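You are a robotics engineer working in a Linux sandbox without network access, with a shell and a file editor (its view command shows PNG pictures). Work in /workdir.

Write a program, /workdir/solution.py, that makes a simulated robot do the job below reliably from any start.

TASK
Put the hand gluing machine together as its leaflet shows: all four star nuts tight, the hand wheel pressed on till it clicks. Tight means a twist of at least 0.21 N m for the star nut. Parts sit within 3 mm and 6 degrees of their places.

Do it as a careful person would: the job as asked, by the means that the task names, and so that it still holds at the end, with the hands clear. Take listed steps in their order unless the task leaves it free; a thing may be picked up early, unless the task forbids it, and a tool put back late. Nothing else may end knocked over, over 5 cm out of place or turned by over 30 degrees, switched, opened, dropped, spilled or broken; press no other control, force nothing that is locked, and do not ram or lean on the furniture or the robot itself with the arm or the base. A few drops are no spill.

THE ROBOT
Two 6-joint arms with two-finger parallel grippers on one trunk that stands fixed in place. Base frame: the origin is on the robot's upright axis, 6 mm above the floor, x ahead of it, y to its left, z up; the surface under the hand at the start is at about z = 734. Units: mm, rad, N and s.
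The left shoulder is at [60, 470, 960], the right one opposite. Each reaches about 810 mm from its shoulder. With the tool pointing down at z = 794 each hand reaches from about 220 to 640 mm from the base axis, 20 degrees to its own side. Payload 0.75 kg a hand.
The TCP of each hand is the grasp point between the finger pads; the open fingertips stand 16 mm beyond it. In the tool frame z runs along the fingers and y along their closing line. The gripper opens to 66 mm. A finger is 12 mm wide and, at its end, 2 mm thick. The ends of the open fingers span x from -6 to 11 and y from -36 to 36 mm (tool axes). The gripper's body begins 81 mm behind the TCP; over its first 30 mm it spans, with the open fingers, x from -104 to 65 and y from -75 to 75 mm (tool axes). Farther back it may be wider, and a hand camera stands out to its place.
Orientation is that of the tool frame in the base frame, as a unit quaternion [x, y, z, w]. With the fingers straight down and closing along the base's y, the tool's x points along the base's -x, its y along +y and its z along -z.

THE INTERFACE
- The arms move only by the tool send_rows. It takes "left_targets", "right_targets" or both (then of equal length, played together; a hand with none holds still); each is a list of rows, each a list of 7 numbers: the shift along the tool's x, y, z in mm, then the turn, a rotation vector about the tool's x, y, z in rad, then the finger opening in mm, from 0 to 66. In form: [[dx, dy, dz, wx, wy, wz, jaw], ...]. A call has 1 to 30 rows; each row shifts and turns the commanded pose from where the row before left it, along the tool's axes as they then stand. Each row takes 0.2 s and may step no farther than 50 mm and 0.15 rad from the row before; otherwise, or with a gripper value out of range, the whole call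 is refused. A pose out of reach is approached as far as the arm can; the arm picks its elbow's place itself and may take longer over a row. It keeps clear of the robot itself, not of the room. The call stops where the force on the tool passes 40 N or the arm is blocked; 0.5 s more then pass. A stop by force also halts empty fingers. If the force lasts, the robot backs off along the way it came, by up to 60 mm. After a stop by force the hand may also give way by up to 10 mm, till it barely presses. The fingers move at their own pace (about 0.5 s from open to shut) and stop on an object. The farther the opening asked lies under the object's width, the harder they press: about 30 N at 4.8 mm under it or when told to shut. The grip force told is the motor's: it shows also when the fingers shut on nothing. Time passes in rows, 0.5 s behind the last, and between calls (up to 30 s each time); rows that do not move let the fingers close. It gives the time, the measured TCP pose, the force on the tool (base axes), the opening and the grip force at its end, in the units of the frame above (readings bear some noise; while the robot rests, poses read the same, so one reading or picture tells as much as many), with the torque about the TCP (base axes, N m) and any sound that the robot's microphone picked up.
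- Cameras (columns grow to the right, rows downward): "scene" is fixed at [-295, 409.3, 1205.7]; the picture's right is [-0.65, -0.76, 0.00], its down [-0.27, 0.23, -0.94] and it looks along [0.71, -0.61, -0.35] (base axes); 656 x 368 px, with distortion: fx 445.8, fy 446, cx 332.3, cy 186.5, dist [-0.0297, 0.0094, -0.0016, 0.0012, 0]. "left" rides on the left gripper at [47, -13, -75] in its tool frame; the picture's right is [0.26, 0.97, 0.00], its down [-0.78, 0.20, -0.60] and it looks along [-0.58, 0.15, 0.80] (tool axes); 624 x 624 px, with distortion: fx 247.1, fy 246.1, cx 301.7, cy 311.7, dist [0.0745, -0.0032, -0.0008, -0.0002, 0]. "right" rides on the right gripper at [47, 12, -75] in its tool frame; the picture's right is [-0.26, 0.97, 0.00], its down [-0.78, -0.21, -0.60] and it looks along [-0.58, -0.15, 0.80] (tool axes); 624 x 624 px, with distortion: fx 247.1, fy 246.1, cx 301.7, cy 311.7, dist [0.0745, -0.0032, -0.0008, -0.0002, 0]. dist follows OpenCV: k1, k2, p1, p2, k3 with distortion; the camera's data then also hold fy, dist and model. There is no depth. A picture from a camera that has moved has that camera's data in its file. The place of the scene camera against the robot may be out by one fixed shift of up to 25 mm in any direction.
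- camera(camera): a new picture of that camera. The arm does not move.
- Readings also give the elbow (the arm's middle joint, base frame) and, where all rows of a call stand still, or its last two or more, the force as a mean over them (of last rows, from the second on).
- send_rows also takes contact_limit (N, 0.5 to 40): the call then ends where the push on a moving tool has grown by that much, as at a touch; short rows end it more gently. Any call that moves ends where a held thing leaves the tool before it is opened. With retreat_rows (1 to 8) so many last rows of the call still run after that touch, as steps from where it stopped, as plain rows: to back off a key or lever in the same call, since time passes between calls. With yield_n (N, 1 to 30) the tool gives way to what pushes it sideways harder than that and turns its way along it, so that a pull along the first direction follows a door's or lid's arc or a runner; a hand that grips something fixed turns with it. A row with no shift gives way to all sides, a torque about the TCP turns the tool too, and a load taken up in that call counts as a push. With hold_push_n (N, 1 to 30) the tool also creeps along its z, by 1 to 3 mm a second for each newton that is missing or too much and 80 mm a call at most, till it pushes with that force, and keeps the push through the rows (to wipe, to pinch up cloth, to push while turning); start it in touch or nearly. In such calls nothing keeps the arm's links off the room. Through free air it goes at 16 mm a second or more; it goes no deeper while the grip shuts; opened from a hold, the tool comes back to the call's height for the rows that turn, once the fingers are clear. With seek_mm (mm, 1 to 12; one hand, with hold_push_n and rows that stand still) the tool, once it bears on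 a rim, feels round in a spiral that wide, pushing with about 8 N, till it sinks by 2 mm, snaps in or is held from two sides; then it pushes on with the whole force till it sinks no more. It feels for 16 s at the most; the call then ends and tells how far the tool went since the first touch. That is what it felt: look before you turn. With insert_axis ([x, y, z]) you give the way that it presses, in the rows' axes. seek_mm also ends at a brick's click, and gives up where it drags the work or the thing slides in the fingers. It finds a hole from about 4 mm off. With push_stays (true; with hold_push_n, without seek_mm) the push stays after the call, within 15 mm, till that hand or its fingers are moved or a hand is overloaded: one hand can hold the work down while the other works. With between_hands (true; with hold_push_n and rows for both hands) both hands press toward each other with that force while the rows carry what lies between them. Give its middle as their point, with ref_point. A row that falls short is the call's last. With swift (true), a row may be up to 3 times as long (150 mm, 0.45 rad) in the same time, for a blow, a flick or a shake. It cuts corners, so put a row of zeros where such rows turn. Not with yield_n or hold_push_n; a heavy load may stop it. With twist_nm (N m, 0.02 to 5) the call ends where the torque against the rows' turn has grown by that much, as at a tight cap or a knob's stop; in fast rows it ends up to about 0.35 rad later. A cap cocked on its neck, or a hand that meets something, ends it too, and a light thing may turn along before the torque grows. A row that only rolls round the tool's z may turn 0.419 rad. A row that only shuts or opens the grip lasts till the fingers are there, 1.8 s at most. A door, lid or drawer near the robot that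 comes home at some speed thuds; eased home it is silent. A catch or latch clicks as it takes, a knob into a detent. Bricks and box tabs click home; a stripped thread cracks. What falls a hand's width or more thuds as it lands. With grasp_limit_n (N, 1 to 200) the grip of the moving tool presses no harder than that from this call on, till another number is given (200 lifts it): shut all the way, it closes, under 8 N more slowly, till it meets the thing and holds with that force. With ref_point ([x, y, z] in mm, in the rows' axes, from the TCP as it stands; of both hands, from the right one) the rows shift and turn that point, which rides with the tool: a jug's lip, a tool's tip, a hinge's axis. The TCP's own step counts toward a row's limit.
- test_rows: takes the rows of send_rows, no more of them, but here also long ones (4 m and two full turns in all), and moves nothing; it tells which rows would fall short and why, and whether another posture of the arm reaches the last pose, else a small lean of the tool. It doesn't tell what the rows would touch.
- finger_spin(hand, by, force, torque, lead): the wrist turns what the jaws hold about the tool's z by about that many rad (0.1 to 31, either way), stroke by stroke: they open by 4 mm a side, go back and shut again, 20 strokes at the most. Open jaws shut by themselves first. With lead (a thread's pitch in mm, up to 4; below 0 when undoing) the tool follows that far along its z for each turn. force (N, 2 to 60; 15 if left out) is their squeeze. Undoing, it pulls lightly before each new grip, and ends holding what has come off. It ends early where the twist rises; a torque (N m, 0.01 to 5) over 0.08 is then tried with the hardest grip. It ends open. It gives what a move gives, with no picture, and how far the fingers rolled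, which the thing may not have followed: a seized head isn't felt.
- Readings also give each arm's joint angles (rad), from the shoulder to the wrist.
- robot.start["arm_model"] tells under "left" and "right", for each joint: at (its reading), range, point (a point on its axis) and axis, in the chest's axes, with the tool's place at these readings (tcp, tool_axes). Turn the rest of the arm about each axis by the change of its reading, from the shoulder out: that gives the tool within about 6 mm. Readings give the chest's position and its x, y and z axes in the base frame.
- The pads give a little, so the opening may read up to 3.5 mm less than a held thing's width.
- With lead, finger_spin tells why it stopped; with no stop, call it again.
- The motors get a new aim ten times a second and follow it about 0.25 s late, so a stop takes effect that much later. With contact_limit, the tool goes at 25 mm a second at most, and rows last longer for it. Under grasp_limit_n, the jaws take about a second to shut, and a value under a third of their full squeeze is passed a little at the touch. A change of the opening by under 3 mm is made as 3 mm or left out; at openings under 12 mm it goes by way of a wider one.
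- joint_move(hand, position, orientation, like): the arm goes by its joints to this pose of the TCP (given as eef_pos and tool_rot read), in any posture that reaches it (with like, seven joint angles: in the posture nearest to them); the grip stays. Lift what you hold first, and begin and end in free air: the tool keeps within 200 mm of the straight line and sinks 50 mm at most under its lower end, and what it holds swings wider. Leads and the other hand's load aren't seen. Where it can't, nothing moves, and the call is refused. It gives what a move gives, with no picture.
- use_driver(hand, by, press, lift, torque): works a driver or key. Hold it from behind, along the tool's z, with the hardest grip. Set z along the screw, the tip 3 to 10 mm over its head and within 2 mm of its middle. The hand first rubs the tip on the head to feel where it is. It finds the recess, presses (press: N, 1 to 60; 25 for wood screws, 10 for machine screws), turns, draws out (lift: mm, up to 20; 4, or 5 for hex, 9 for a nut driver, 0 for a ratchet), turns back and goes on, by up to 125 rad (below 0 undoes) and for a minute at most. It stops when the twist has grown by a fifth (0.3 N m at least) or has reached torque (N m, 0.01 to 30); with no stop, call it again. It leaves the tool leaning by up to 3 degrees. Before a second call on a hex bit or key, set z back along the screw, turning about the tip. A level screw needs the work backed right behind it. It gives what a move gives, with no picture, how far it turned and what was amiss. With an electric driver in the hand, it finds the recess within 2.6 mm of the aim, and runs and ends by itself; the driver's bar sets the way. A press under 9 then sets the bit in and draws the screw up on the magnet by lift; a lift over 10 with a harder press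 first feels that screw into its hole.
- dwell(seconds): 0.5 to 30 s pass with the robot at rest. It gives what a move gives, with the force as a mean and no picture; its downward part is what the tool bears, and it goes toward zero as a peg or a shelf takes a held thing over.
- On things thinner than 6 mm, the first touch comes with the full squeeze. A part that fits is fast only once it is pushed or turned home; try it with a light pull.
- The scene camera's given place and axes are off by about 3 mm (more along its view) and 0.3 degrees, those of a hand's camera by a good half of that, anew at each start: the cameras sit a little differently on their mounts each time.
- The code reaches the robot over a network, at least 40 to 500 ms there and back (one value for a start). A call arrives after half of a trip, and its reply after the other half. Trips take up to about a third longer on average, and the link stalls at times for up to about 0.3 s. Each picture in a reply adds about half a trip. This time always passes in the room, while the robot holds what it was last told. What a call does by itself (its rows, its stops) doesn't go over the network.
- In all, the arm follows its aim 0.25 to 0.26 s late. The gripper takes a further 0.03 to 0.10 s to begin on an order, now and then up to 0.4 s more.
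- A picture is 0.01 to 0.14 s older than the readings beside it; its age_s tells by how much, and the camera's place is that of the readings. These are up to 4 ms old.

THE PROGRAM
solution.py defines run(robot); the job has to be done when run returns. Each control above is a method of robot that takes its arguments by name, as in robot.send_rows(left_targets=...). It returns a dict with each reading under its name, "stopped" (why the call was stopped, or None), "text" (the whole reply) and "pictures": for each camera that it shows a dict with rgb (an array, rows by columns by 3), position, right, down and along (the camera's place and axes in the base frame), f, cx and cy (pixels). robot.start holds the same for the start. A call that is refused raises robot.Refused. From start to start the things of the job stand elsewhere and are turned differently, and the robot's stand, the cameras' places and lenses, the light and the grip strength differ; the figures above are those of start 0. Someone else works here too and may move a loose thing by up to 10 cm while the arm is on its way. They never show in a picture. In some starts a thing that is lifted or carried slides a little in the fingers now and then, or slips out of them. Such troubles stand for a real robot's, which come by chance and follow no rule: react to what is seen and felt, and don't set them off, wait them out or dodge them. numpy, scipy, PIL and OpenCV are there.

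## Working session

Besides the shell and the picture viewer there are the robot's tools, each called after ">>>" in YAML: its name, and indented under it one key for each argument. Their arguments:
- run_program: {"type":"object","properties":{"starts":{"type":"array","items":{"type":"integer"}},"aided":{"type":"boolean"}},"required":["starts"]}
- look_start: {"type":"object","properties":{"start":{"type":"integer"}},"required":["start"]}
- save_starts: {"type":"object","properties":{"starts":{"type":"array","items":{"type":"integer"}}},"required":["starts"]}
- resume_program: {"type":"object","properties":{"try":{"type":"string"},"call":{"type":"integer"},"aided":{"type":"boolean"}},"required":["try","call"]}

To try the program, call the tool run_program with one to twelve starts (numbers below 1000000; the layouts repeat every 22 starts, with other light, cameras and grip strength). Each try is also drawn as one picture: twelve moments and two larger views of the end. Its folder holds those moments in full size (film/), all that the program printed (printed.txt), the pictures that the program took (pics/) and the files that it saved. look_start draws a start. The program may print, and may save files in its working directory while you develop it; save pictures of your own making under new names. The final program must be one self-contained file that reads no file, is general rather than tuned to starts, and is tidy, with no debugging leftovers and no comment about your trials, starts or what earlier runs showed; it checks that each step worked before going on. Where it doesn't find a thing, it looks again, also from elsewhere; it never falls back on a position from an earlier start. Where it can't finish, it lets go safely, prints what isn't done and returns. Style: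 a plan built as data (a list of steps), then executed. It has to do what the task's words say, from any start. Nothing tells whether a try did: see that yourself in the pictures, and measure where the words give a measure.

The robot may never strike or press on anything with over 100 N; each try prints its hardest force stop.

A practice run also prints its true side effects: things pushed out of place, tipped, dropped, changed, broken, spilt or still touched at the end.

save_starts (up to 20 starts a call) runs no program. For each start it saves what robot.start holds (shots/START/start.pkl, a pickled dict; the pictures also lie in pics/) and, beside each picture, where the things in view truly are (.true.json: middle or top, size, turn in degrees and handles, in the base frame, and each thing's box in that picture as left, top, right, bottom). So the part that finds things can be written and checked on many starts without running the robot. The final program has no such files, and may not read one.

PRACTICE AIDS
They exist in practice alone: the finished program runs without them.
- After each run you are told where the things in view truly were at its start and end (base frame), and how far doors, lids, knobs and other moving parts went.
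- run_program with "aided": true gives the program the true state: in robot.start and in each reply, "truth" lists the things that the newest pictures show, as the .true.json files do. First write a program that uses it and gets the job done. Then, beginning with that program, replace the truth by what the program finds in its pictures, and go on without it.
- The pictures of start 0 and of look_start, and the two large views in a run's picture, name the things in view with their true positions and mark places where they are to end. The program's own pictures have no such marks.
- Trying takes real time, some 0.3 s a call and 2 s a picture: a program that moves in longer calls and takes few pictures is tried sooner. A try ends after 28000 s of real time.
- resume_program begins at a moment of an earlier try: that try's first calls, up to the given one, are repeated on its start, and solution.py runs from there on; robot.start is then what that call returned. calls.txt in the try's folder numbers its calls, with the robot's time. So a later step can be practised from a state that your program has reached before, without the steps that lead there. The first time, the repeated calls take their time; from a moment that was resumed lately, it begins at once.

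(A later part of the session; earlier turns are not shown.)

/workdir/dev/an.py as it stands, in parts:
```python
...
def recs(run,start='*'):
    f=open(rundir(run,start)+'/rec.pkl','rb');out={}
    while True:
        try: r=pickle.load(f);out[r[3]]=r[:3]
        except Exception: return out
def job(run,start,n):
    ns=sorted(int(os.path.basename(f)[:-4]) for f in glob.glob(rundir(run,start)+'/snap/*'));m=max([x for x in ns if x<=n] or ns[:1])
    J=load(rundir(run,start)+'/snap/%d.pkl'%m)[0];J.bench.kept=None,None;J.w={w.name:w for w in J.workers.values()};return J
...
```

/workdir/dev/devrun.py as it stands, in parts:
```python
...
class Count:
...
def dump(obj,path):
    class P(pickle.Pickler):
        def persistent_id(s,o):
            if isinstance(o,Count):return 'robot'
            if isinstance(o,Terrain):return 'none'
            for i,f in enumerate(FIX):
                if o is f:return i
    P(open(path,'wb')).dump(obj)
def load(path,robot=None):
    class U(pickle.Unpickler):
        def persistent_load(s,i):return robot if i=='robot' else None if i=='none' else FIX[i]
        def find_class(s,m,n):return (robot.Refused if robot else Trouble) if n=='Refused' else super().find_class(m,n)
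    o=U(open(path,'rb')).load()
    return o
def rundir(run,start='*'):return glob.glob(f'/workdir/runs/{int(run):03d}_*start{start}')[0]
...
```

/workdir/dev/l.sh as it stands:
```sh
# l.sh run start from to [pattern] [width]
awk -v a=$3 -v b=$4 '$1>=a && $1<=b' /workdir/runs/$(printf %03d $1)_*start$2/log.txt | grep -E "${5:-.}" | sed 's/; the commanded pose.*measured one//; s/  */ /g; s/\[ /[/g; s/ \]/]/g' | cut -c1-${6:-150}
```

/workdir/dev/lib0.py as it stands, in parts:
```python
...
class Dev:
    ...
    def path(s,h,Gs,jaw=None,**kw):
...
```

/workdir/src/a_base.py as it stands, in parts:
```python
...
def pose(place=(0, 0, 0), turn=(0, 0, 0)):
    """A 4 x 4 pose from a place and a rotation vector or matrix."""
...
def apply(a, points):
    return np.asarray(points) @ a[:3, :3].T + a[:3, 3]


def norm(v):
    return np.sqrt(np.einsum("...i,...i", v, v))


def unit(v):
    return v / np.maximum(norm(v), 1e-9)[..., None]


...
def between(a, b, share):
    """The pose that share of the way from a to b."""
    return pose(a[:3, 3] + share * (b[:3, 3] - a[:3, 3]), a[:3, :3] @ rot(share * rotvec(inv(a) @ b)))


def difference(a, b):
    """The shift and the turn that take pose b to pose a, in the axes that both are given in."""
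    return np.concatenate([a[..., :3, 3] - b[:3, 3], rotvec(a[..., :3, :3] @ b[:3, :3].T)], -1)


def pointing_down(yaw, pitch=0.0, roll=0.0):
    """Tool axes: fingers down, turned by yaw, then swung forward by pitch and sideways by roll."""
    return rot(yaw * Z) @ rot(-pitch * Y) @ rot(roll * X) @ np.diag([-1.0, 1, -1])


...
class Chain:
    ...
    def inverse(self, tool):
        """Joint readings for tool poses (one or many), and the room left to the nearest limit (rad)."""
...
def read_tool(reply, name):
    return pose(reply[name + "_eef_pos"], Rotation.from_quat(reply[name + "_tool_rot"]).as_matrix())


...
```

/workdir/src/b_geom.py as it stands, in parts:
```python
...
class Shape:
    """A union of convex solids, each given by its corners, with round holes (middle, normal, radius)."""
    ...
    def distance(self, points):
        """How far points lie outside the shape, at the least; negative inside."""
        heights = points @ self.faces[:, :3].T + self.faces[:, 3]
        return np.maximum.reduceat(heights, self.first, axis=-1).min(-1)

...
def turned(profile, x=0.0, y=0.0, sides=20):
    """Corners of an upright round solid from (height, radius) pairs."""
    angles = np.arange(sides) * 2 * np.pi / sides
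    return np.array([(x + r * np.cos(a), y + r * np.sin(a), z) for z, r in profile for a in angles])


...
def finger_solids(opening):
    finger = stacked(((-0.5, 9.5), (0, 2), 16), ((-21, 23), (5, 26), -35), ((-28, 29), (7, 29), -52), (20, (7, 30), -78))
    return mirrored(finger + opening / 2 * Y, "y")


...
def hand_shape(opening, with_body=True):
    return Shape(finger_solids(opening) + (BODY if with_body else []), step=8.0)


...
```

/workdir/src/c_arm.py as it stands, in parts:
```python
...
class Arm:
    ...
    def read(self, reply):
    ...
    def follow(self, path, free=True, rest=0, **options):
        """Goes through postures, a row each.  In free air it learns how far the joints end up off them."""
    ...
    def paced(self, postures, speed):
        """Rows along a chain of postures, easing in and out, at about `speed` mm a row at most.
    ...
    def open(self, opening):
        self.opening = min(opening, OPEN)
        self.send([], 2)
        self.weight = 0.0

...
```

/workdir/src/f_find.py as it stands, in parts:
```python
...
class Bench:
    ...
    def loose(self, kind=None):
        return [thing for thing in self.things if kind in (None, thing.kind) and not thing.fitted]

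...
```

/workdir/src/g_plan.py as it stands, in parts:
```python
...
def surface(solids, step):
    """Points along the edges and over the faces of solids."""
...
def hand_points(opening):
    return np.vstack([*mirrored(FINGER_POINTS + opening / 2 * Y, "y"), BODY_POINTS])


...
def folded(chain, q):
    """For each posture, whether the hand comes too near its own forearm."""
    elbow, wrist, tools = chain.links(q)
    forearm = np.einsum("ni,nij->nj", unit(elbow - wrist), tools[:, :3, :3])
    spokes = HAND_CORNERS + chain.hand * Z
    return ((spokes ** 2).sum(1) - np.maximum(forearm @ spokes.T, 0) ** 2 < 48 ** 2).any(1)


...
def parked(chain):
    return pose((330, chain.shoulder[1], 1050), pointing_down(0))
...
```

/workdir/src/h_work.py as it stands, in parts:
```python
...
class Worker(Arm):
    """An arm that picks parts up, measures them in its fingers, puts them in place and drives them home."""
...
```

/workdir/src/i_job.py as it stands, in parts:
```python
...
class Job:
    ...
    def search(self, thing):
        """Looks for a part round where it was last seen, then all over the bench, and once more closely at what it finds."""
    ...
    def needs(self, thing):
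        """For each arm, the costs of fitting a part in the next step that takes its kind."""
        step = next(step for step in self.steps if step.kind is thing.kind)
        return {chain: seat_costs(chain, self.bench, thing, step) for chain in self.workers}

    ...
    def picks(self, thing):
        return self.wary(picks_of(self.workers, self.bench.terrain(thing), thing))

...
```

```bash
cd /workdir/dev; grep -n "MOVE hand wheel" ../runs/027_start47/log.txt | cut -c1-170; n=$(grep "MOVE hand wheel" ../runs/027_start47/log.txt | head -1 | awk '{print $1}'); bash l.sh 27 47 $n $((n+30)) "" 170
```

```text
1418:1066 MOVE hand wheel clicked onto the shaft right cost 1.7 drop 4  [  0.   -1.2  13.4  15.7 -15.7  89. ] t 1836.0
1436:1077 MOVE hand wheel clicked onto the shaft right cost 3.7 drop 4  [  0.   -1.2  13.4  15.7 -15.7  89. ] t 1851.2
1454:1089 MOVE hand wheel clicked onto the shaft right cost 5.2 drop 4  [  0.   -1.2  13.4  15.7 -15.7  89. ] t 1863.3
1472:1101 MOVE hand wheel clicked onto the shaft right cost 6.0 drop 4  [  0.   -5.7  12.2   7.9   7.9 -89.8] t 1875.6
1490:1113 MOVE hand wheel clicked onto the shaft right cost 6.7 drop 4  [  0.   -1.2  13.4  15.7 -15.7  89. ] t 1892.0
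1508:1125 MOVE hand wheel clicked onto the shaft right cost 7.5 drop 4  [  0.   -5.7  12.2   7.9   7.9 -89.8] t 1908.8
1526:1137 MOVE hand wheel clicked onto the shaft right cost 8.2 drop 4  [  0.   -1.2  13.4  15.7 -15.7  89. ] t 1925.7
1544:1149 MOVE hand wheel clicked onto the shaft right cost 9.0 drop 4  [  0.   -5.7  12.2   7.9   7.9 -89.8] t 1942.4
1562:1161 MOVE hand wheel clicked onto the shaft right cost 9.7 drop 4  [  0.   -1.2  13.4  15.7 -15.7  89. ] t 1959.1
1580:1173 MOVE hand wheel clicked onto the shaft right cost 10.5 drop 4  [  0.   -5.7  12.2   7.9   7.9 -89.8] t 1975.9
1066 frame [-0.1 0. 0.1 -0.1 0. -0.] 0.77
1066 SEAT feed plate [0.2 0.6 1.1 0.5 -0.6 0.3] 0.88
1066 SNAP
1066 MOVE hand wheel clicked onto the shaft right cost 1.7 drop 4 [0. -1.2 13.4 15.7 -15.7 89.] t 1836.0
1067 > 17 [-0.9 0.1 3.5 -6.4 5.8 2.9] F [4.2 0.7 0.5] w 66.0 
1068 > 9 [0.2 -0. 1.1 3.8 3.4 1.5] F [2. 0.4 3.2] w 66.0 
1069 measure hand wheel [0.8 0.4 -0.9 0.2 -0.9 1.4] 0.65
1070 > 4 [-0.4 -0. -0.2 1.5 -4.8 0.9] F [1. -0.8 2.2] w 66.0 
1071 measure hand wheel [-0. -0.1 0.1 0.1 -1.6 -0.8] 0.74
1071 settle [0.2 0.1 0.3 1.3 -22.6 -15.]
1072 > 7 [-0.2 -2.4 18.8 -14.6 15.9 11.5] F [1.7 0.1 2.7] w 66.0 ["right hand out of reach, approached as far as the arm can: row 3 (row 3: the arm would meet the robot's
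1072 settle [-0.1 0.3 -19.4 3.3 -12.8 -13.4]
1073 > 1 [0.3 -0.5 18.1 21.7 -17.2 7.4] F [0.6 0.1 2.3] w 66.0 ["right hand out of reach, approached as far as the arm can: row 1 (row 1: the arm would meet the robot's b
1073 settle [0.4 0.4 -19. 3.9 -12.7 -12.5]
1074 > 1 [-2.9 -0.2 17.3 5.7 8. -6.4] F [-1.2 -0.8 1.2] w 66.0 
1074 settle [3.9 -0.3 -18.2 17.1 -36.1 2.]
1075 > 1 [-3.9 0.8 16.1 0.5 11.9 5.4] F [-1.8 -1. -1.1] w 66.0 
1075 TROUBLE the fingers did not get round the hand wheel
1076 > 1 [-1.6 -0.6 13.2 -4.3 7. 1.7] F [-0.8 -0.2 -4.3] w 66.0 
1077 > 5 [7.1 -0.4 17.2 -3.3 -17.2 -0.4] F [-0.9 0.4 -4.4] w 66.0 
1077 SNAP
1077 MOVE hand wheel clicked onto the shaft right cost 3.7 drop 4 [0. -1.2 13.4 15.7 -15.7 89.] t 1851.2
1079 > 3 [0.4 2.5 -12.5 -13.4 -0.7 -16.] F [1.7 0.8 -4.3] w 66.0 
1080 > 5 [-0.4 0.4 2.9 1.8 -0.8 -5.1] F [0.7 -1.1 2.3] w 66.0 
1081 measure hand wheel [-0. -0.4 0.3 0.1 -0.3 -0.2] 0.73
1082 > 4 [-0.6 -0.4 -1.2 -0.7 4.2 -2.] F [1.4 -0.1 2.8] w 66.0 
1083 measure hand wheel [0.1 0.1 -0.1 -0. -0.4 -0.2] 0.73
1083 settle [0.7 0.5 1.2 0.7 -10.8 -1.7]
1084 > 7 [-1.2 -3.1 26.6 -15.8 15.4 -3.] F [1. -1. 4.1] w 66.0 ["right hand out of reach, approached as far as the arm can: row 2 (row 2: the arm would meet the robot's b
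1084 settle [0.6 0.5 -27.5 0.7 -11.3 0.4]
1085 > 1 [1. -0.5 26.3 34.9 -22.1 -3.7] F [0.6 -0.6 3.9] w 66.0 ["right hand out of reach, approached as far as the arm can: row 1 (row 1: the arm would meet the robot's 
1085 settle [0.6 0.5 -27.5 0.7 -11.3 0.4]
1086 > 1 [-4. -0.4 24.5 6.7 2.7 6.] F [-2. -0.5 0.8] w 66.0 
1086 settle [6.1 -0.1 -25.6 25.8 -37. -9.7]
1087 > 1 [-2.9 0.5 24.4 3.7 8.3 5.4] F [-4.2 -0.1 1.2] w 66.0 
1087 TROUBLE the fingers did not get round the hand wheel
1088 > 1 [-1.8 -1.1 20.2 -4.1 12. 2.1] F [-1.3 0.8 -4.7] w 66.0 
1089 > 5 [7.1 -2.1 24.8 -2.1 -17.1 5.] F [1.2 0.6 -3.9] w 66.0 
1089 SNAP
1089 MOVE hand wheel clicked onto the shaft right cost 5.2 drop 4 [0. -1.2 13.4 15.7 -15.7 89.] t 1863.3
1091 > 3 [-0.1 7. -11. -27.8 8.9 -2.] F [4.1 0.5 -0.8] w 66.0 
1092 > 5 [0. -0.4 0.5 2.7 -1.4 0.5] F [0.8 -0.8 3.3] w 66.0 
1093 measure hand wheel [-0.1 0.1 -0.1 0. -0.1 0.1] 0.73
1094 > 4 [0. -0.2 0.4 1.1 4. -4.2] F [1.6 -0.3 3.9] w 66.0 
1095 measure hand wheel [-0. 0. -0.2 -0. -0.1 -0.1] 0.74
1095 settle [-0. 0.2 -0.5 -1.8 -5.7 2.7]
1096 > 7 [-0.7 -2.9 28.3 -13.9 10. -8.3] F [1.3 -0.4 3.1] w 66.0 ["right hand out of reach, approached as far as the arm can: row 2 (row 2: the arm would meet the robot's
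1096 settle [0.1 0.3 -29.2 -1.4 -5.6 5.6]
```

```bash
cd /workdir/dev; grep -l "would meet" ../runs/*/log.txt | tr '\n' ' '; cat > /tmp/e.py <<'E'
from an import *
import subprocess,re
np.set_printoptions(precision=2)
for f in subprocess.getoutput('grep -l "would meet" ../runs/*/log.txt').split():
    run,start=re.search(r'(\d+)_.*start(\d+)',f).groups()
    try:R=recs(run,start);J=job(run,start,9999)
    except Exception as e:print(f,'skip');continue
    k=0
    for n,(nm,kw,r) in R.items():
        if 'would meet' in r['text']:
            h='left' if 'left_targets' in kw else 'right';w=J.w[h];w.read(r);T=read_tool(r,h);P=apply(T,HAND_CORNERS)
            ins=(np.array([185,840])-P[:,[0,2]]).min(1);i=ins.argmax();k+=1
            if k%2 and k<9:print(run,start,n,h,'tcp',T[:3,3].round(),'x',T[:3,0],'z',T[:3,2],'ins %.0f'%ins[i],HAND_CORNERS[i].round(),P[i].round(),'w',w.width,re.search('would meet[^)]*',r['text']).group()[10:60])
E
OMP_NUM_THREADS=1 PYTHONPATH=.:$PYTHONPATH python /tmp/e.py
```

```text
../runs/022_start4/log.txt ../runs/024_start14/log.txt ../runs/024_start20/log.txt ../runs/027_start47/log.txt 022 4 1045 right tcp [ 245. -478.  819.] x [0.95 0.3  0.  ] z [-0.01  0.04 -1.  ] ins -27 [-21. -46. -35.] [ 212. -442.  856.] w 46.9  the robot's body; short by 4.0 mm and 0.017 rad
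022 4 1048 right tcp [ 248. -480.  824.] x [0.96 0.29 0.03] z [ 0.02  0.04 -1.  ] ins -29 [-21. -46. -35.] [ 214. -444.  860.] w 46.9  the robot's body; short by 10.0 mm and 0.0 rad
024 14 676 right tcp [ 243. -407.  780.] x [ 0.93 -0.37  0.01] z [ 0.01 -0.   -1.  ] ins -13 [-28.  49. -52.] [ 198. -442.  832.] w 46.4  the robot's body; short by 5.0 mm and 0.0 rad
024 20 719 right tcp [ 265. -444.  776.] x [ 0.91 -0.41  0.  ] z [-0.   -0.02 -1.  ] ins -31 [-104.  -24.  -96.] [ 181. -377.  871.] w 46.6  the robot's body; short by 5.0 mm and 0.0 rad
027 47 1072 right tcp [ 242. -409.  801.] x [ 0.19 -0.92 -0.33] z [-0.04  0.33 -0.94] ins -9 [-21.  46. -35.] [ 194. -410.  840.] w 66.0  the robot's body; short by 4.0 mm and 0.0 rad
027 47 1084 right tcp [ 241. -410.  809.] x [ 0.17 -0.93 -0.33] z [-0.02  0.33 -0.94] ins -8 [-21.  46. -35.] [ 193. -410.  847.] w 66.0  the robot's body; short by 4.0 mm and 0.0 rad
027 47 1096 right tcp [ 241. -410.  810.] x [ 0.17 -0.93 -0.33] z [-0.01  0.34 -0.94] ins -8 [-21.  46. -35.] [ 193. -409.  848.] w 66.0  the robot's body; short by 4.0 mm and 0.0 rad
027 47 1108 right tcp [ 243. -417.  805.] x [-0.17  0.98  0.14] z [ 0.02  0.15 -0.99] ins -8 [ 23. -46. -35.] [ 193. -407.  841.] w 66.0  the robot's body; short by 3.0 mm and 0.0 rad
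```

```bash
cd /workdir/dev; head -30 plat.py; grep -l test_rows ../runs/*/calls.txt | head; cat > /tmp/e.py <<'E'
from an import *
np.set_printoptions(precision=2)
J=job(27,47,1066);B=J.bench;t=B.loose(WHEEL)[0];print(t.pose)
st=J.steps[0];S=J.needs(t)
for p in J.picks(t):
    tot=p.costs+S[p.chain].min((0,1))
    for o in range(len(p.origins)):
        if np.isfinite(p.costs[o].min()):
            g=tot[o].argmin() if np.isfinite(tot[o].min()) else p.costs[o].argmin();T=p.origins[o]@p.grasps.tools[g]
            print(J.workers[p.chain].name,o,'%.1f %.1f'%(p.costs[o].min(),tot[o].min()),T[:3,2],T[:3,1])
E
OMP_NUM_THREADS=1 PYTHONPATH=.:$PYTHONPATH python /tmp/e.py
```

```text
from mfit import *
V=calibrated([9])
ims=[]
for k in [(6,14),(6,15),(6,12),(6,21),(6,23),(6,40)]:
    ims.append(plane(V[k],np.eye(4),[0,0,833],X,Y,(-100,300),(-750,250),1.3,50,gamma=.6))
mont(ims,6,'/tmp/m.png')
st=load(6)['start'];print(st['arm_model']['right'])
../runs/025_start12/calls.txt
[[   1.     -0.06   -0.01  252.17]
 [   0.06    1.     -0.   -406.34]
 [   0.01    0.      1.    770.57]
 [   0.      0.      0.      1.  ]]
right 0 0.8 1.7 [-0.02  0.34 -0.94] [-1.   -0.06 -0.01]
right 6 0.8 1.7 [-0.02  0.34 -0.94] [-1.   -0.06 -0.01]
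```

```bash
cd /workdir; cat > solution.py <<'E'
import sys; sys.path[:0]=['/workdir/dev']
from devrun import *
def run(robot):
    w=Worker(robot,'right');c=w.nominal;rng=np.random.default_rng(int(robot.start['left_eef_pos'][0]*10));out=[]
    l=Worker(robot,'left');l.follow(l.paced(np.linspace(l.goal,l.nominal.inverse(parked(l.nominal))[0],12),38))
    w.follow(w.paced(np.linspace(w.goal,c.inverse(pose((400,-470,950),pointing_down(0)))[0],12),38))
    for op in (66,20):
        w.open(op);k=0
        while k<130:
            R=pointing_down(rng.uniform(-2.9,2.9),rng.uniform(-.4,.7),rng.uniform(-.6,.6))
            side=k%5==0
            p,d=((rng.uniform(100,200),-800,rng.uniform(745,830)),Y) if side else ((345,rng.uniform(-660,-150),rng.uniform(745,850)),-X)
            T=np.array([pose(p+6*n*d,R) for n in range(30)])
            q,room=c.inverse(T)
            if room[:22].min()<0 or folded(c,q[:22]).any():continue
            P=[w.aim,*T];k+=1
            rows=[[*difference(inv(a)@b,np.eye(4)).round(7).tolist(),float(op)] for a,b in zip(P,P[1:])]
            try:r=robot.test_rows(right_targets=rows)
            except robot.Refused as e:print(e);continue
            out.append((op,T,r['text']))
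    pickle.dump(out,open('keep.pkl','wb'));print(out[0][2][:600]);print(out[1][2][:600])
E
```

```text
(no output)
```

>>> run_program:
  starts: [0,1]
  aided: true

```text
start 0: the program ran to its end; ended at 25 s after 264 calls; force stops 0; side effects: none; picture: runs/034_start0/film.png
truly, at the start (base frame, mm): small glue trough middle [253.0, -154.0, 752.0], turned -89.0 degrees; steel glue roller middle [471.0, -359.0, 761.0], turned 100.0 degrees; rubber top roller middle [470.0, -432.0, 761.0], turned 100.0 degrees; bearing block middle [394.0, -8.0, 755.0], turned -94.0 degrees; bearing block middle [572.0, -104.0, 755.0], turned -90.0 degrees; pressure pad middle [334.0, -38.0, 748.0], turned -22.0 degrees; rubber spring middle [456.0, 169.0, 742.0], turned 130.0 degrees; bridge bar middle [565.0, 107.0, 739.0], turned 112.0 degrees; bearing block middle [514.0, -41.0, 755.0], turned -104.0 degrees; bearing block middle [459.0, -65.0, 755.0], turned -93.0 degrees; pressure pad middle [389.0, -80.0, 748.0], turned -114.0 degrees; rubber spring middle [309.0, 57.0, 742.0], turned 25.0 degrees; bridge bar middle [336.0, 192.0, 739.0], turned 73.0 degrees; feed plate middle [385.0, 108.0, 755.0], turned -5.0 degrees; stripper comb middle [399.0, -542.0, 755.0], turned -29.0 degrees; star nut middle [330.0, -99.0, 743.0], turned 52.0 degrees
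truly, at the end (base frame, mm): small glue trough middle [253.0, -154.0, 752.0], turned -89.0 degrees; steel glue roller middle [471.0, -359.0, 761.0], turned 100.0 degrees; rubber top roller middle [470.0, -432.0, 761.0], turned 100.0 degrees; bearing block middle [394.0, -8.0, 755.0], turned -94.0 degrees; bearing block middle [572.0, -104.0, 755.0], turned -90.0 degrees; pressure pad middle [334.0, -38.0, 748.0], turned -22.0 degrees; rubber spring middle [456.0, 169.0, 742.0], turned 130.0 degrees; bridge bar middle [565.0, 107.0, 739.0], turned 112.0 degrees; bearing block middle [514.0, -41.0, 755.0], turned -104.0 degrees; bearing block middle [459.0, -65.0, 755.0], turned -93.0 degrees; pressure pad middle [389.0, -80.0, 748.0], turned -114.0 degrees; rubber spring middle [309.0, 57.0, 742.0], turned 25.0 degrees; bridge bar middle [336.0, 192.0, 739.0], turned 73.0 degrees; feed plate middle [385.0, 108.0, 755.0], turned -5.0 degrees; stripper comb middle [399.0, -542.0, 755.0], turned -29.0 degrees; star nut middle [330.0, -99.0, 743.0], turned 52.0 degrees
right hand would fall short: row 27, 28, 29, 30 (row 27: the arm would meet the robot's body; short by 8.0 mm and 0.0 rad; no clear posture reaches the last pose from here)
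right hand would fall short: row 1, 2, 3, 4, 5, 6, 7, 8, 9, 10, 11, 12, 13, 14, 15, 16, 17, 18, 19, 20, 21, 22, 23, 24, 25, 26, 27, 28, 29, 30 (row 1: joint 6 at its end (1 is at the shoulder); short by 50.0 mm and 0.541 rad; no clear posture reaches the last pose from here)

start 1: the program ran to its end; ended at 48 s after 264 calls; force stops 0; side effects: none; picture: runs/034_start1/film.png
truly, at the start (base frame, mm): small glue trough middle [353.0, -76.0, 763.0], turned -75.0 degrees; steel glue roller middle [629.0, -194.0, 772.0], turned 88.0 degrees; rubber top roller middle [614.0, -266.0, 772.0], turned 88.0 degrees; bearing block middle [532.0, 94.0, 765.0], turned -118.0 degrees; bearing block middle [613.0, 134.0, 765.0], turned -62.0 degrees; pressure pad middle [496.0, 270.0, 759.0], turned -154.0 degrees; rubber spring middle [594.0, 51.0, 753.0], turned 51.0 degrees; bridge bar middle [504.0, 158.0, 750.0], turned -91.0 degrees; bearing block middle [394.0, 169.0, 765.0], turned -110.0 degrees; bearing block middle [602.0, 189.0, 765.0], turned -70.0 degrees; pressure pad middle [572.0, 244.0, 759.0], turned -25.0 degrees; rubber spring middle [298.0, 47.0, 753.0], turned 6.0 degrees; bridge bar middle [400.0, 323.0, 750.0], turned 110.0 degrees; feed plate middle [370.0, 241.0, 766.0], turned 13.0 degrees; stripper comb middle [567.0, -395.0, 766.0], turned 8.0 degrees; star nut middle [421.0, 117.0, 754.0], turned 78.0 degrees
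truly, at the end (base frame, mm): small glue trough middle [353.0, -76.0, 763.0], turned -75.0 degrees; steel glue roller middle [629.0, -194.0, 772.0], turned 88.0 degrees; rubber top roller middle [614.0, -266.0, 772.0], turned 88.0 degrees; bearing block middle [532.0, 94.0, 765.0], turned -118.0 degrees; bearing block middle [613.0, 134.0, 765.0], turned -62.0 degrees; pressure pad middle [496.0, 270.0, 759.0], turned -154.0 degrees; rubber spring middle [594.0, 51.0, 753.0], turned 51.0 degrees; bridge bar middle [504.0, 158.0, 750.0], turned -91.0 degrees; bearing block middle [394.0, 169.0, 765.0], turned -110.0 degrees; bearing block middle [602.0, 189.0, 765.0], turned -70.0 degrees; pressure pad middle [572.0, 244.0, 759.0], turned -25.0 degrees; rubber spring middle [298.0, 47.0, 753.0], turned 6.0 degrees; bridge bar middle [400.0, 323.0, 750.0], turned 110.0 degrees; feed plate middle [370.0, 241.0, 766.0], turned 13.0 degrees; stripper comb middle [567.0, -395.0, 766.0], turned 8.0 degrees; star nut middle [421.0, 117.0, 754.0], turned 78.0 degrees
right hand would fall short: row 27, 28, 29, 30 (row 27: the arm would meet the robot's body; short by 5.0 mm and 0.0 rad; no clear posture reaches the last pose from here)
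right hand would fall short: row 22, 23, 24, 25, 26, 27, 28, 29, 30 (row 22: the arm would meet the robot's body; short by 6.0 mm and 0.0 rad; no clear posture reaches the last pose from here)
```

```bash
cd /workdir/dev; cat > t32.py <<'E'
from an import *
import re
D=[]
for s in (0,1):
    for op,T,tx in pickle.load(open(rundir(34,s)+'/keep.pkl','rb')):
        m=re.search(r'\(row (\d+): the arm would meet the robot.s body; short by ([\d.]+)',tx)
        if m and int(m[1])>1:
            n=int(m[1])-1;D.append((op,between(T[n-1],T[n],.5),unit(T[1,:3,3]-T[0,:3,3]),float(m[2])))
        elif 'short' not in tx:D.append((op,T[-1],None,0))
print(len(D),sum(d[2] is None for d in D))
Ps={op:[surface([s],4) for s in finger_solids(op)+BODY] for op in (20,66)}
lo,hi=PLATFORM.min(0),PLATFORM.max(0)
def bd(P):
    d=np.maximum(lo-P,P-hi);return np.where(d.max(1)>0,norm(d.clip(0)),d.max(1))
import collections;by=collections.defaultdict(list)
if __name__=='__main__':
  for op,T,d,sh in D:
    r=[bd(apply(T,P)) for P in Ps[op]];i=np.argmin([x.min() for x in r]);k=r[i].argmin();p=Ps[op][i][k]
    by[d is None,op,max(int(i),1)].append((r[i].min(),p,apply(T,p),T))
  for k in sorted(by):
    v=np.array([x[0] for x in by[k]]);print(k,len(v),np.percentile(v,[0,10,25,50,75,90,100]))
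  for k in sorted(by):
    if not k[0]:
        for x in sorted(by[k],key=lambda x:-x[0])[:8]:print(k,'%.0f'%x[0],x[1],x[2],x[3][:3,0],x[3][:3,2])
E
OMP_NUM_THREADS=1 python t32.py
```

```text
490 43
(False, 20, 1) 167 [-13.3  -9.8  -8.4  -6.1  -3.3   6.5  40.6]
(False, 20, 2) 24 [-11.1  -8.2  -6.9  -4.3  -0.2   7.1  29.1]
(False, 20, 4) 7 [-9.  -8.8 -8.6  2.2  9.8 15.8 17.3]
(False, 20, 5) 26 [-17.  -12.6 -10.7  -7.4  -5.    5.   18.7]
(False, 66, 1) 195 [-14.4 -10.6  -8.5  -6.5  -3.7   0.   33.5]
(False, 66, 2) 14 [-7.5 -6.  -5.1 -4.5 -3.6 -0.7 -0.5]
(False, 66, 4) 3 [-6.7 -5.6 -4.1 -1.5 15.6 25.8 32.6]
(False, 66, 5) 11 [-20.2 -16.3 -12.4  -9.1  -3.6  -2.3   7.7]
(True, 20, 1) 26 [-8.1 -5.8 -4.2 -1.6  2.1 10.6 31.6]
(True, 20, 2) 1 [10.5 10.5 10.5 10.5 10.5 10.5 10.5]
(True, 20, 5) 1 [2.4 2.4 2.4 2.4 2.4 2.4 2.4]
(True, 66, 1) 15 [-5.6 -5.1 -4.1  0.4  3.7 14.8 23.5]
(False, 20, 1) 41 [-16.6  30.9 -24.1] [ 209.  -546.3  863.4] [ 0.7 -0.6  0.2] [ 0.2 -0.1 -1. ]
(False, 20, 1) 26 [-28.  39. -52.] [  80.4 -636.4  835.1] [-0.3 -0.9  0.2] [-0.  -0.2 -1. ]
(False, 20, 1) 26 [ 20.  -30.6 -23.5] [ 202.  -418.1  848.8] [-0.3  0.9  0.2] [ 0.1  0.2 -1. ]
(False, 20, 1) 25 [ 20.6  31.8 -26.1] [ 198.3 -441.2  851.7] [-0.3 -0.9  0.2] [ 0.2 -0.3 -0.9]
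(False, 20, 1) 25 [-28. -39. -52.] [ 164.6 -634.2  839.7] [ 0.1 -1.   0.2] [-0.3 -0.2 -0.9]
(False, 20, 1) 24 [-24.5 -37.5 -43.5] [ 195.  -561.9  853.7] [0.7 0.6 0.3] [ 0.5 -0.1 -0.9]
(False, 20, 1) 23 [-12.7 -26.3 -14.4] [ 197.6 -523.   849.6] [0.6 0.7 0.3] [ 0.1  0.3 -1. ]
(False, 20, 1) 16 [ 16.8  25.  -11.6] [ 192.2 -514.5  844.7] [-0.8 -0.6 -0.2] [ 0.2 -0.  -1. ]
(False, 20, 2) 29 [-16. -75. -76.] [ 171.3 -439.9  864.1] [-0.4  0.9  0.2] [ 0.3  0.4 -0.9]
(False, 20, 2) 19 [-16.   62.3 -76. ] [ 181.6 -434.   854.3] [-0.1 -1.   0. ] [-0. -0. -1.]
(False, 20, 2) 8 [-16. -75. -76.] [ 184.2 -594.1  841.9] [ 0.9 -0.4  0.2] [-0.1 -0.5 -0.9]
(False, 20, 2) 5 [ -8. -75. -76.] [ 181.8 -402.3  839.3] [ 0.7  0.7 -0.3] [-0.2 -0.2 -1. ]
(False, 20, 2) 0 [  2.9  75.  -76. ] [ 130.5 -610.2  835.3] [-0.8 -0.3 -0.4] [ 0.3  0.3 -0.9]
(False, 20, 2) 0 [ 16.   75.  -83.9] [ 180.1 -351.6  833.1] [-0.9 -0.5 -0.2] [ 0.4 -0.4 -0.8]
(False, 20, 2) -0 [-17.8  57.9 -76.7] [ 179.1 -446.9  834.8] [ 0.3 -0.9  0.1] [-0.3 -0.2 -0.9]
(False, 20, 2) -1 [ 16.   65.1 -76. ] [ 177.7 -247.2  833.7] [ 0.  -1.  -0.1] [-0.2  0.1 -1. ]
(False, 20, 4) 17 [-104.   24.  -96.] [ 181.9 -551.5  852.2] [ 0.9  0.5 -0. ] [-0.3  0.4 -0.9]
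(False, 20, 4) 15 [-104.   24.  -96.] [ 168.  -406.6  849.9] [0.8 0.5 0.3] [ 0.1  0.4 -0.9]
(False, 20, 4) 5 [-104.  -24.  -96.] [ 174.7 -392.1  839.7] [ 0.9 -0.4  0.1] [-0.1 -0.5 -0.8]
(False, 20, 4) 2 [-99.5  24.  -96. ] [ 179.7 -562.9  837.2] [ 0.9  0.5 -0. ] [-0.2  0.2 -1. ]
(False, 20, 4) -8 [-104.   24.  -96.] [ 168.9 -196.5  826.6] [ 0.6 -0.8  0.2] [ 0.2 -0.1 -1. ]
(False, 20, 4) -9 [-109.2  -24.  -105.2] [ 171.3 -544.6  825.7] [0.9 0.4 0.2] [-0.   0.6 -0.8]
(False, 20, 4) -9 [-104.    16.9  -96. ] [ 171.  -147.4  825.7] [ 0.9 -0.4  0.3] [ 0.  -0.5 -0.8]
(False, 20, 5) 19 [ 47.  26. -69.] [ 183.5 -517.5  853.3] [-1.  -0.1 -0.2] [ 0.3 -0.5 -0.8]
(False, 20, 5) 15 [ 50.9 -26.  -70.9] [ 181.8 -452.7  850.2] [-1.  -0.  -0.3] [ 0.2  0.3 -0.9]
(False, 20, 5) 13 [ 53.8  26.  -72.4] [ 182.5 -465.6  847.3] [-0.9  0.2 -0.3] [ 0.3 -0.2 -1. ]
(False, 20, 5) -3 [ 47. -26. -69.] [ 159.7 -584.5  832.5] [-0.9  0.3 -0.3] [ 0.4  0.2 -0.9]
(False, 20, 5) -4 [ 53.4 -26.  -72.2] [ 176.4 -422.7  830.8] [-1.   0.1 -0.1] [ 0.1 -0.  -1. ]
(False, 20, 5) -4 [ 65.  26. -78.] [ 151.4 -606.4  810.7] [-0.3  0.8 -0.5] [-0.3 -0.6 -0.8]
(False, 20, 5) -5 [ 47.  26. -69.] [ 173.6 -463.5  830. ] [-1.   0.2  0.2] [-0.2 -0.2 -0.9]
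(False, 20, 5) -5 [ 55.2 -26.  -73.1] [ 173.6 -199.7  830. ] [-1.   0.   0.2] [-0.2  0.  -1. ]
(False, 66, 1) 33 [ 19.2 -48.5 -18. ] [ 207.6 -549.9  854. ] [-0.9  0.1 -0.3] [ 0.3 -0.3 -0.9]
(False, 66, 1) 14 [ 27.9 -60.5 -48.2] [ 191.7 -488.9  843.1] [-1.   0.1 -0.2] [ 0.2  0.  -1. ]
(False, 66, 1) 14 [12.8 39.5  4.7] [ 191.9 -370.6  841.9] [-1.  -0.1 -0.3] [ 0.2  0.1 -1. ]
(False, 66, 1) 13 [ 15.2 -45.2  -5.7] [ 190.4 -602.3  842. ] [-0.9  0.3 -0.3] [ 0.2 -0.1 -1. ]
(False, 66, 1) 12 [-28.  40. -52.] [ 176.4 -621.2  838. ] [ 0.7 -0.7 -0. ] [-0.2 -0.2 -1. ]
(False, 66, 1) 9 [ 18.6  51.2 -18.4] [ 135.6 -616.3  841.4] [-0.4  0.8 -0.5] [ 0.4 -0.4 -0.8]
(False, 66, 1) 8 [ -6.8 -42.4   0.2] [ 187.  -361.8  839.3] [0.7 0.7 0.2] [-0.1  0.3 -0.9]
(False, 66, 1) 6 [-0.5 33.  16. ] [ 145.2 -390.5  841.4] [ 0.3 -0.9  0. ] [-0.5 -0.2 -0.9]
(False, 66, 2) -1 [ 16.  -67.9 -76. ] [ 178.5 -446.7  834.5] [-0.   0.8 -0.6] [-0.2 -0.6 -0.8]
(False, 66, 2) -1 [-16.  75. -76.] [  82.1 -609.3  833.2] [-0.8 -0.6  0.3] [-0.1 -0.3 -0.9]
(False, 66, 2) -1 [-16.  -70.8 -76. ] [ 179.2 -376.6  834.1] [0.6 0.8 0.1] [ 0.   0.1 -1. ]
(False, 66, 2) -4 [ 16.  75. -97.] [ 176.5 -185.2  806.6] [-0.7 -0.7  0. ] [ 0.4 -0.4 -0.9]
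(False, 66, 2) -4 [ 16. -75. -76.] [ 175.5 -518.6  831.1] [-0.5  0.8  0.2] [-0.1  0.2 -1. ]
(False, 66, 2) -4 [ 16.   75.  -77.5] [ 175.9 -563.9  829.9] [-0.  -1.  -0.1] [ 0.1  0.1 -1. ]
(False, 66, 2) -4 [-16.  75. -76.] [ 175.1 -140.9  830.5] [ 0.1 -0.9  0.4] [ 0.2 -0.3 -0.9]
(False, 66, 2) -5 [ 16.  -73.6 -76. ] [ 173.4 -153.5  830.5] [-0.   0.8 -0.6] [-0.2 -0.6 -0.8]
(False, 66, 4) 33 [-104.    -8.5  -96. ] [ 187.6 -439.9  866.7] [ 0.7 -0.6  0.4] [ 0.2 -0.4 -0.9]
(False, 66, 4) -2 [-104.  -24.  -96.] [ 173.1 -393.4  833.5] [ 0.9 -0.3  0.2] [-0.  -0.6 -0.8]
(False, 66, 4) -7 [-104.   24.  -96.] [ 170.7 -375.8  828.3] [ 0.5 -0.8  0.4] [ 0.3 -0.3 -0.9]
(False, 66, 5) 8 [ 65.  26. -78.] [ 175.4 -387.3  842.7] [-0.8  0.4 -0.5] [ 0.2 -0.6 -0.8]
(False, 66, 5) -2 [ 65. -26. -78.] [ 164.6 -575.3  832.7] [-0.8  0.  -0.5] [ 0.5  0.2 -0.8]
(False, 66, 5) -2 [ 65.   15.9 -78. ] [ 176.7 -607.6  822.6] [-0.3  0.9 -0.4] [-0.3 -0.4 -0.9]
(False, 66, 5) -5 [ 63.5 -26.  -77.2] [  50.9 -604.3  830.3] [-0.1  1.  -0. ] [ 0.3  0.  -1. ]
(False, 66, 5) -9 [ 56.   26.  -73.5] [ 170.2 -236.2  826. ] [-1.  -0.3 -0. ] [ 0.1 -0.4 -0.9]
(False, 66, 5) -9 [ 65.   18.8 -78. ] [ 170.9 -128.9  825.7] [-0.8  0.3 -0.5] [ 0.4 -0.4 -0.8]
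(False, 66, 5) -9 [ 63.7  26.  -77.4] [  65.5 -599.9  825.9] [-0.6  0.7 -0.2] [ 0.2 -0.1 -1. ]
(False, 66, 5) -12 [ 65. -26. -78.] [ 167.7 -561.6  796.7] [-0.7  0.6 -0.4] [-0.1 -0.6 -0.8]
```

```bash
cd /workdir/dev; cat > /tmp/e.py <<'E'
from t32 import *
from scipy.optimize import least_squares,differential_evolution
np.set_printoptions(precision=2)
for op,T,d,sh in D:
    P=np.vstack(Ps[op]);W=apply(T,P)
    if d is not None and bd(W).min()>0.5:
        r=norm(W[:,:2]-(60,-470));k=r.argmin()
        print(op,'%.0f'%bd(W).min(),'tcp',T[:3,3].round(),T[:3,0],T[:3,2],'r %.0f'%r[k],P[k].round(),W[k].round(),sh)
E
OMP_NUM_THREADS=1 PYTHONPATH=.:$PYTHONPATH python /tmp/e.py; python - <<'E'
import cv2,glob
f=sorted(glob.glob('/workdir/runs/027_start48/film/*'));print(f[:2]);im=cv2.imread(f[8]);print(im.shape);h,w=im.shape[:2]
cv2.imwrite('/tmp/a.png',cv2.resize(im[int(h*.15):int(h*.85),:int(w*.55)],None,fx=2.5,fy=2.5,interpolation=cv2.INTER_CUBIC)**.7*5.2)
E
```

```text
490 43
66 4 tcp [ 180. -561.  836.] [0.61 0.73 0.32] [-0.21  0.54 -0.82] r 112 [ -0. -35.  16.] [ 150. -538.  840.] 8.0
66 12 tcp [ 210. -623.  775.] [ 0.71 -0.7  -0.05] [-0.24 -0.18 -0.95] r 104 [-116.   24. -117.] [ 140. -536.  899.] 7.0
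66 1 tcp [ 264. -444.  797.] [-0.27 -0.89 -0.35] [ 0.31  0.27 -0.91] r 102 [ 16.  75. -97.] [ 162. -457.  865.] 6.0
66 5 tcp [ 234. -457.  800.] [-0.96  0.25 -0.1 ] [ 0.14  0.16 -0.98] r 95 [ 65. -26. -78.] [ 154. -478.  864.] 4.0
66 3 tcp [ 240. -409.  837.] [-0.4  0.7 -0.6] [ 0.38 -0.47 -0.8 ] r 103 [-16. -75. -97.] [ 147. -415.  918.] 7.0
66 8 tcp [ 222. -385.  829.] [0.7  0.69 0.18] [-0.07  0.32 -0.94] r 74 [-116.  -24. -117.] [ 132. -487.  925.] 5.0
66 2 tcp [ 228. -539.  840.] [-0.34 -0.93 -0.15] [ 0.17  0.09 -0.98] r 95 [-16.  75. -97.] [ 148. -506.  928.] 4.0
66 14 tcp [ 210. -408.  845.] [-0.95 -0.15 -0.26] [ 0.24  0.15 -0.96] r 76 [ 65. -26. -78.] [ 134. -455.  901.] 9.0
20 2 tcp [ 123. -635.  746.] [-0.24 -0.95 -0.21] [-0.05  0.23 -0.97] r 106 [-116.   24. -117.] [ 133. -546.  887.] 7.0
20 2 tcp [ 240. -472.  749.] [ 0.87  0.49 -0.03] [-0.16  0.23 -0.96] r 108 [-110.  -24. -107.] [ 150. -531.  862.] 9.0
20 10 tcp [ 216. -519.  827.] [0.5  0.84 0.2 ] [-0.02  0.25 -0.97] r 96 [-16. -75. -76.] [ 145. -516.  908.] 7.0
20 15 tcp [ 252. -302.  799.] [0.81 0.49 0.31] [ 0.13  0.36 -0.92] r 107 [-116.    8. -117.] [ 147. -408.  869.] 8.0
20 24 tcp [ 252. -581.  836.] [0.72 0.62 0.3 ] [ 0.46 -0.11 -0.88] r 110 [-16. -75. -97.] [ 157. -522.  890.] 5.0
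20 26 tcp [ 240. -423.  828.] [-0.33  0.93  0.15] [ 0.12  0.2  -0.97] r 95 [ 16. -75. -97.] [ 153. -450.  912.] 5.0
20 8 tcp [ 234. -383.  814.] [ 0.87 -0.39  0.29] [ 0.33  0.03 -0.94] r 103 [-16.  75. -97.] [ 161. -449.  889.] 6.0
20 25 tcp [ 113. -671.  808.] [ 0.07 -0.99  0.15] [-0.31 -0.16 -0.94] r 90 [-116.   24. -117.] [ 119. -538.  907.] 9.0
20 5 tcp [ 246. -504.  786.] [ 0.91 -0.41  0.11] [-0.14 -0.55 -0.82] r 105 [-106.   24. -100.] [ 154. -424.  869.] 6.0
20 4 tcp [ 216. -527.  796.] [-0.42 -0.83  0.35] [-0.24 -0.27 -0.93] r 103 [ 16.  75. -76.] [ 162. -484.  879.] 6.0
20 5 tcp [ 210. -497.  823.] [-0.98 -0.12  0.16] [-0.08 -0.52 -0.85] r 92 [ 65.  16. -78.] [ 150. -451.  891.] 5.0
20 17 tcp [ 234. -442.  775.] [ 0.85  0.52 -0.03] [-0.27  0.38 -0.88] r 110 [-104.  -24.  -96.] [ 160. -515.  875.] 4.0
20 5 tcp [ 204. -355.  837.] [ 0.35 -0.86 -0.37] [-0.06  0.38 -0.92] r 94 [ 16.  75. -97.] [ 146. -431.  915.] 7.0
20 5 tcp [ 228. -466.  767.] [ 0.67  0.69 -0.28] [-0.17 -0.23 -0.96] r 99 [-116.  -24. -117.] [ 153. -502.  911.] 3.0
20 19 tcp [ 246. -569.  820.] [-0.97 -0.11 -0.23] [ 0.26 -0.49 -0.83] r 113 [ 65.  26. -78.] [ 164. -515.  857.] 4.0
20 15 tcp [ 246. -574.  810.] [-0.02  0.94 -0.33] [ 0.26 -0.31 -0.91] r 110 [ 16. -75. -97.] [ 148. -536.  875.] 9.0
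20 11 tcp [ 216. -439.  823.] [-0.98  0.15 -0.1 ] [ 0.11  0.04 -0.99] r 81 [ 65. -26. -78.] [ 140. -458.  892.] 5.0
20 4 tcp [ 192. -387.  809.] [ 0.91  0.28 -0.32] [-0.42  0.44 -0.8 ] r 75 [-116.   -8. -117.] [ 135. -463.  944.] 4.0
20 25 tcp [ 240. -437.  833.] [-0.32 -0.93  0.19] [ 0.22 -0.27 -0.94] r 105 [ 16.  75. -97.] [ 144. -406.  904.] 3.0
66 1 tcp [ 210. -449.  843.] [-0.14 -0.99  0.02] [-0.25  0.02 -0.97] r 96 [ 16.  75. -76.] [ 155. -456.  936.] 4.0
66 33 tcp [ 276. -541.  821.] [ 0.72 -0.58  0.39] [ 0.2  -0.36 -0.91] r 95 [-116.   24. -117.] [ 153. -449.  886.] 4.0
66 33 tcp [ 240. -512.  831.] [-0.94  0.11 -0.32] [ 0.27 -0.3  -0.91] r 98 [ 65. -10. -78.] [ 156. -490.  884.] 6.0
66 13 tcp [ 222. -566.  839.] [-0.9   0.35 -0.26] [ 0.23 -0.12 -0.97] r 103 [ 65.  26. -78.] [ 155. -510.  897.] 5.0
66 6 tcp [ 180. -379.  838.] [ 0.33 -0.94  0.04] [-0.47 -0.2  -0.86] r 111 [10. 35. 16.] [ 147. -400.  843.] 5.0
66 4 tcp [ 240. -466.  839.] [-0.63 -0.76  0.17] [ 0.26 -0.41 -0.87] r 100 [ 65.  26. -78.] [ 160. -470.  906.] 5.0
66 3 tcp [ 216. -575.  840.] [-0.85 -0.48 -0.24] [ 0.23  0.08 -0.97] r 100 [ 16.  75. -97.] [ 144. -525.  927.] 3.0
66 2 tcp [ 180. -431.  847.] [-0.85 -0.5   0.15] [-0.29  0.22 -0.93] r 77 [ 65.  26. -78.] [ 136. -459.  938.] 4.0
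66 9 tcp [ 108. -665.  827.] [-0.41  0.76 -0.51] [ 0.39 -0.35 -0.85] r 105 [ 65.  26. -78.] [  72. -574.  865.] 4.0
66 14 tcp [ 234. -431.  803.] [-0.97  0.09 -0.21] [ 0.21  0.01 -0.98] r 94 [ 65. -26. -78.] [ 152. -451.  865.] 5.0
66 4 tcp [ 234. -445.  832.] [-0.43 -0.8  -0.42] [ 0.12  0.41 -0.9 ] r 88 [ 16.  75. -97.] [ 148. -464.  918.] 6.0
66 3 tcp [ 204. -446.  849.] [-0.99  0.14 -0.04] [ 0.1   0.41 -0.91] r 71 [ 65. -11. -78.] [ 131. -479.  912.] 5.0
66 8 tcp [ 228. -476.  822.] [-0.81  0.36 -0.47] [ 0.19 -0.59 -0.78] r 95 [ 16. -75. -97.] [ 155. -467.  922.] 6.0
20 41 tcp [ 246. -535.  846.] [ 0.75 -0.62  0.25] [ 0.22 -0.12 -0.97] r 58 [-116.   24. -117.] [ 118. -469.  929.] 8.0
20 29 tcp [ 252. -373.  837.] [-0.44  0.87  0.24] [ 0.33  0.4  -0.86] r 103 [ 12. -75. -97.] [ 152. -424.  889.] 6.0
20 8 tcp [ 157. -695.  814.] [ 0.87 -0.45  0.21] [-0.05 -0.5  -0.86] r 97 [-116.  -24. -117.] [  74. -566.  880.] 8.0
20 2 tcp [ 174. -629.  804.] [-0.63 -0.53 -0.57] [ 0.18  0.62 -0.76] r 163 [-16.  75. -76.] [ 114. -624.  893.] 3.0
20 23 tcp [ 228. -526.  838.] [0.6  0.74 0.3 ] [ 0.15  0.26 -0.95] r 97 [-16. -75. -97.] [ 145. -517.  930.] 5.0
20 4 tcp [ 222. -437.  782.] [-0.51  0.86  0.1 ] [-0.16  0.02 -0.99] r 103 [ 16. -75. -76.] [ 163. -464.  869.] 5.0
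20 19 tcp [ 240. -457.  777.] [-0.09 -1.    0.03] [-0.03 -0.02 -1.  ] r 106 [ 16.  75. -76.] [ 166. -465.  856.] 5.0
20 15 tcp [ 246. -408.  804.] [-0.96 -0.03 -0.26] [ 0.25  0.26 -0.93] r 107 [ 65. -26. -78.] [ 166. -455.  853.] 3.0
20 13 tcp [ 246. -513.  797.] [-0.94  0.19 -0.29] [ 0.26 -0.17 -0.95] r 106 [ 65.  -6. -78.] [ 163. -494.  853.] 4.0
20 12 tcp [ 216. -346.  846.] [-0.71  0.69 -0.12] [ 0.3   0.15 -0.94] r 96 [ 16. -75. -97.] [ 128. -403.  912.] 6.0
20 9 tcp [ 210. -510.  824.] [ 0.1   0.81 -0.58] [-0.26 -0.54 -0.8 ] r 96 [-16. -75. -76.] [ 156. -465.  907.] 7.0
20 3 tcp [ 183. -653.  809.] [ 0.89 -0.42 -0.18] [-0.37 -0.44 -0.82] r 94 [-116.  -24. -117.] [ 129. -534.  912.] 3.0
20 26 tcp [ 107. -683.  789.] [-0.31 -0.94  0.16] [-0.03 -0.16 -0.99] r 101 [-116.   24. -117.] [ 124. -548.  886.] 7.0
20 5 tcp [ 192. -582.  847.] [0.94 0.31 0.15] [ 0.16 -0.02 -0.99] r 90 [-16. -75. -97.] [ 139. -514.  935.] 3.0
20 3 tcp [ 216. -607.  809.] [-0.88  0.4  -0.27] [ 0.04 -0.49 -0.87] r 120 [ 65.  13. -78.] [ 162. -533.  854.] 4.0
20 9 tcp [ 216. -582.  834.] [-0.86 -0.49 -0.13] [ 0.18 -0.06 -0.98] r 102 [ 16.  75. -97.] [ 149. -519.  917.] 6.0
20 16 tcp [ 222. -526.  840.] [-0.81 -0.57 -0.17] [ 0.23 -0.04 -0.97] r 86 [ 16.  75. -97.] [ 146. -469.  920.] 3.0
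20 9 tcp [ 192. -526.  847.] [0.9  0.32 0.29] [ 0.08  0.54 -0.84] r 91 [-16. -75. -76.] [ 140. -514.  941.] 5.0
20 10 tcp [ 216. -377.  823.] [ 0.62 -0.73 -0.3 ] [-0.13  0.28 -0.95] r 104 [-16.  75. -76.] [ 158. -433.  895.] 4.0
['/workdir/runs/027_start48/film/00_0s.png', '/workdir/runs/027_start48/film/01_8s.png']
(400, 640, 3)[ WARN:0@0.038] global loadsave.cpp:1063 imwrite_ Unsupported depth image for selected encoder is fallbacked to CV_8U.
```

View /tmp/a.png

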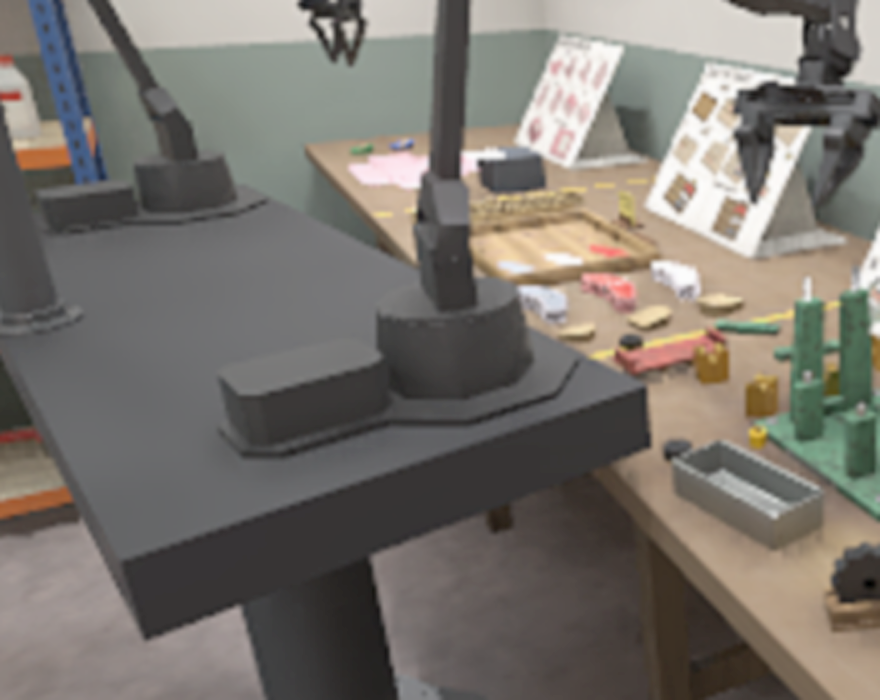

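```bash
cd /workdir/dev; cat > /tmp/e.py <<'E'
from t32 import *
from scipy.optimize import least_squares
def K(x): return Shape([box((-150,x[0]),x[1],(772,x[2])),turned([(835,x[3]),(x[5],x[4])],60,-470)],step=500)
C={op:hand_shape(op).corners for op in (20,66)}
W=[apply(T,C[op]) for op,T,d,sh in D if d is not None];W=np.array(W)
W2=[apply(T,np.vstack(Ps[op])) for op,T,d,sh in D if d is not None]
r=least_squares(lambda x:K(x).distance(W).min(1),[176,606,831,117,98,935],loss='soft_l1',f_scale=3,diff_step=1e-3);print(r.x,np.percentile(r.fun,[0,5,25,50,75,95,100]))
k=K([175,605,829,117,99,925]);print(np.percentile([k.distance(w).min() for w in W2],[0,5,25,50,75,95,100]))
W3=np.array([apply(T,hand_points(op)) for op,T,d,sh in D if d is not None]);print(W3.shape)
r=least_squares(lambda x:K(x).distance(W3).min(1),[176,606,831,117,98,935],loss='soft_l1',f_scale=3,diff_step=1e-3);print(r.x,np.percentile(r.fun,[0,5,25,50,75,95,100]))
E
OMP_NUM_THREADS=1 PYTHONPATH=.:$PYTHONPATH python /tmp/e.py
```

```text
490 43
[173.1 607.8 836.  111.3  99.3 903.3] [-23.3  -7.5  -2.6  -0.3   2.9   8.5  16.7]
[-28.5 -12.   -4.7  -2.3  -0.2   2.5   7.2]
(447, 2350, 3)
[171.6 605.6 830.6 110.1  99.1 900.9] [-21.4  -5.5  -1.8   0.    2.1   5.   11. ]
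```

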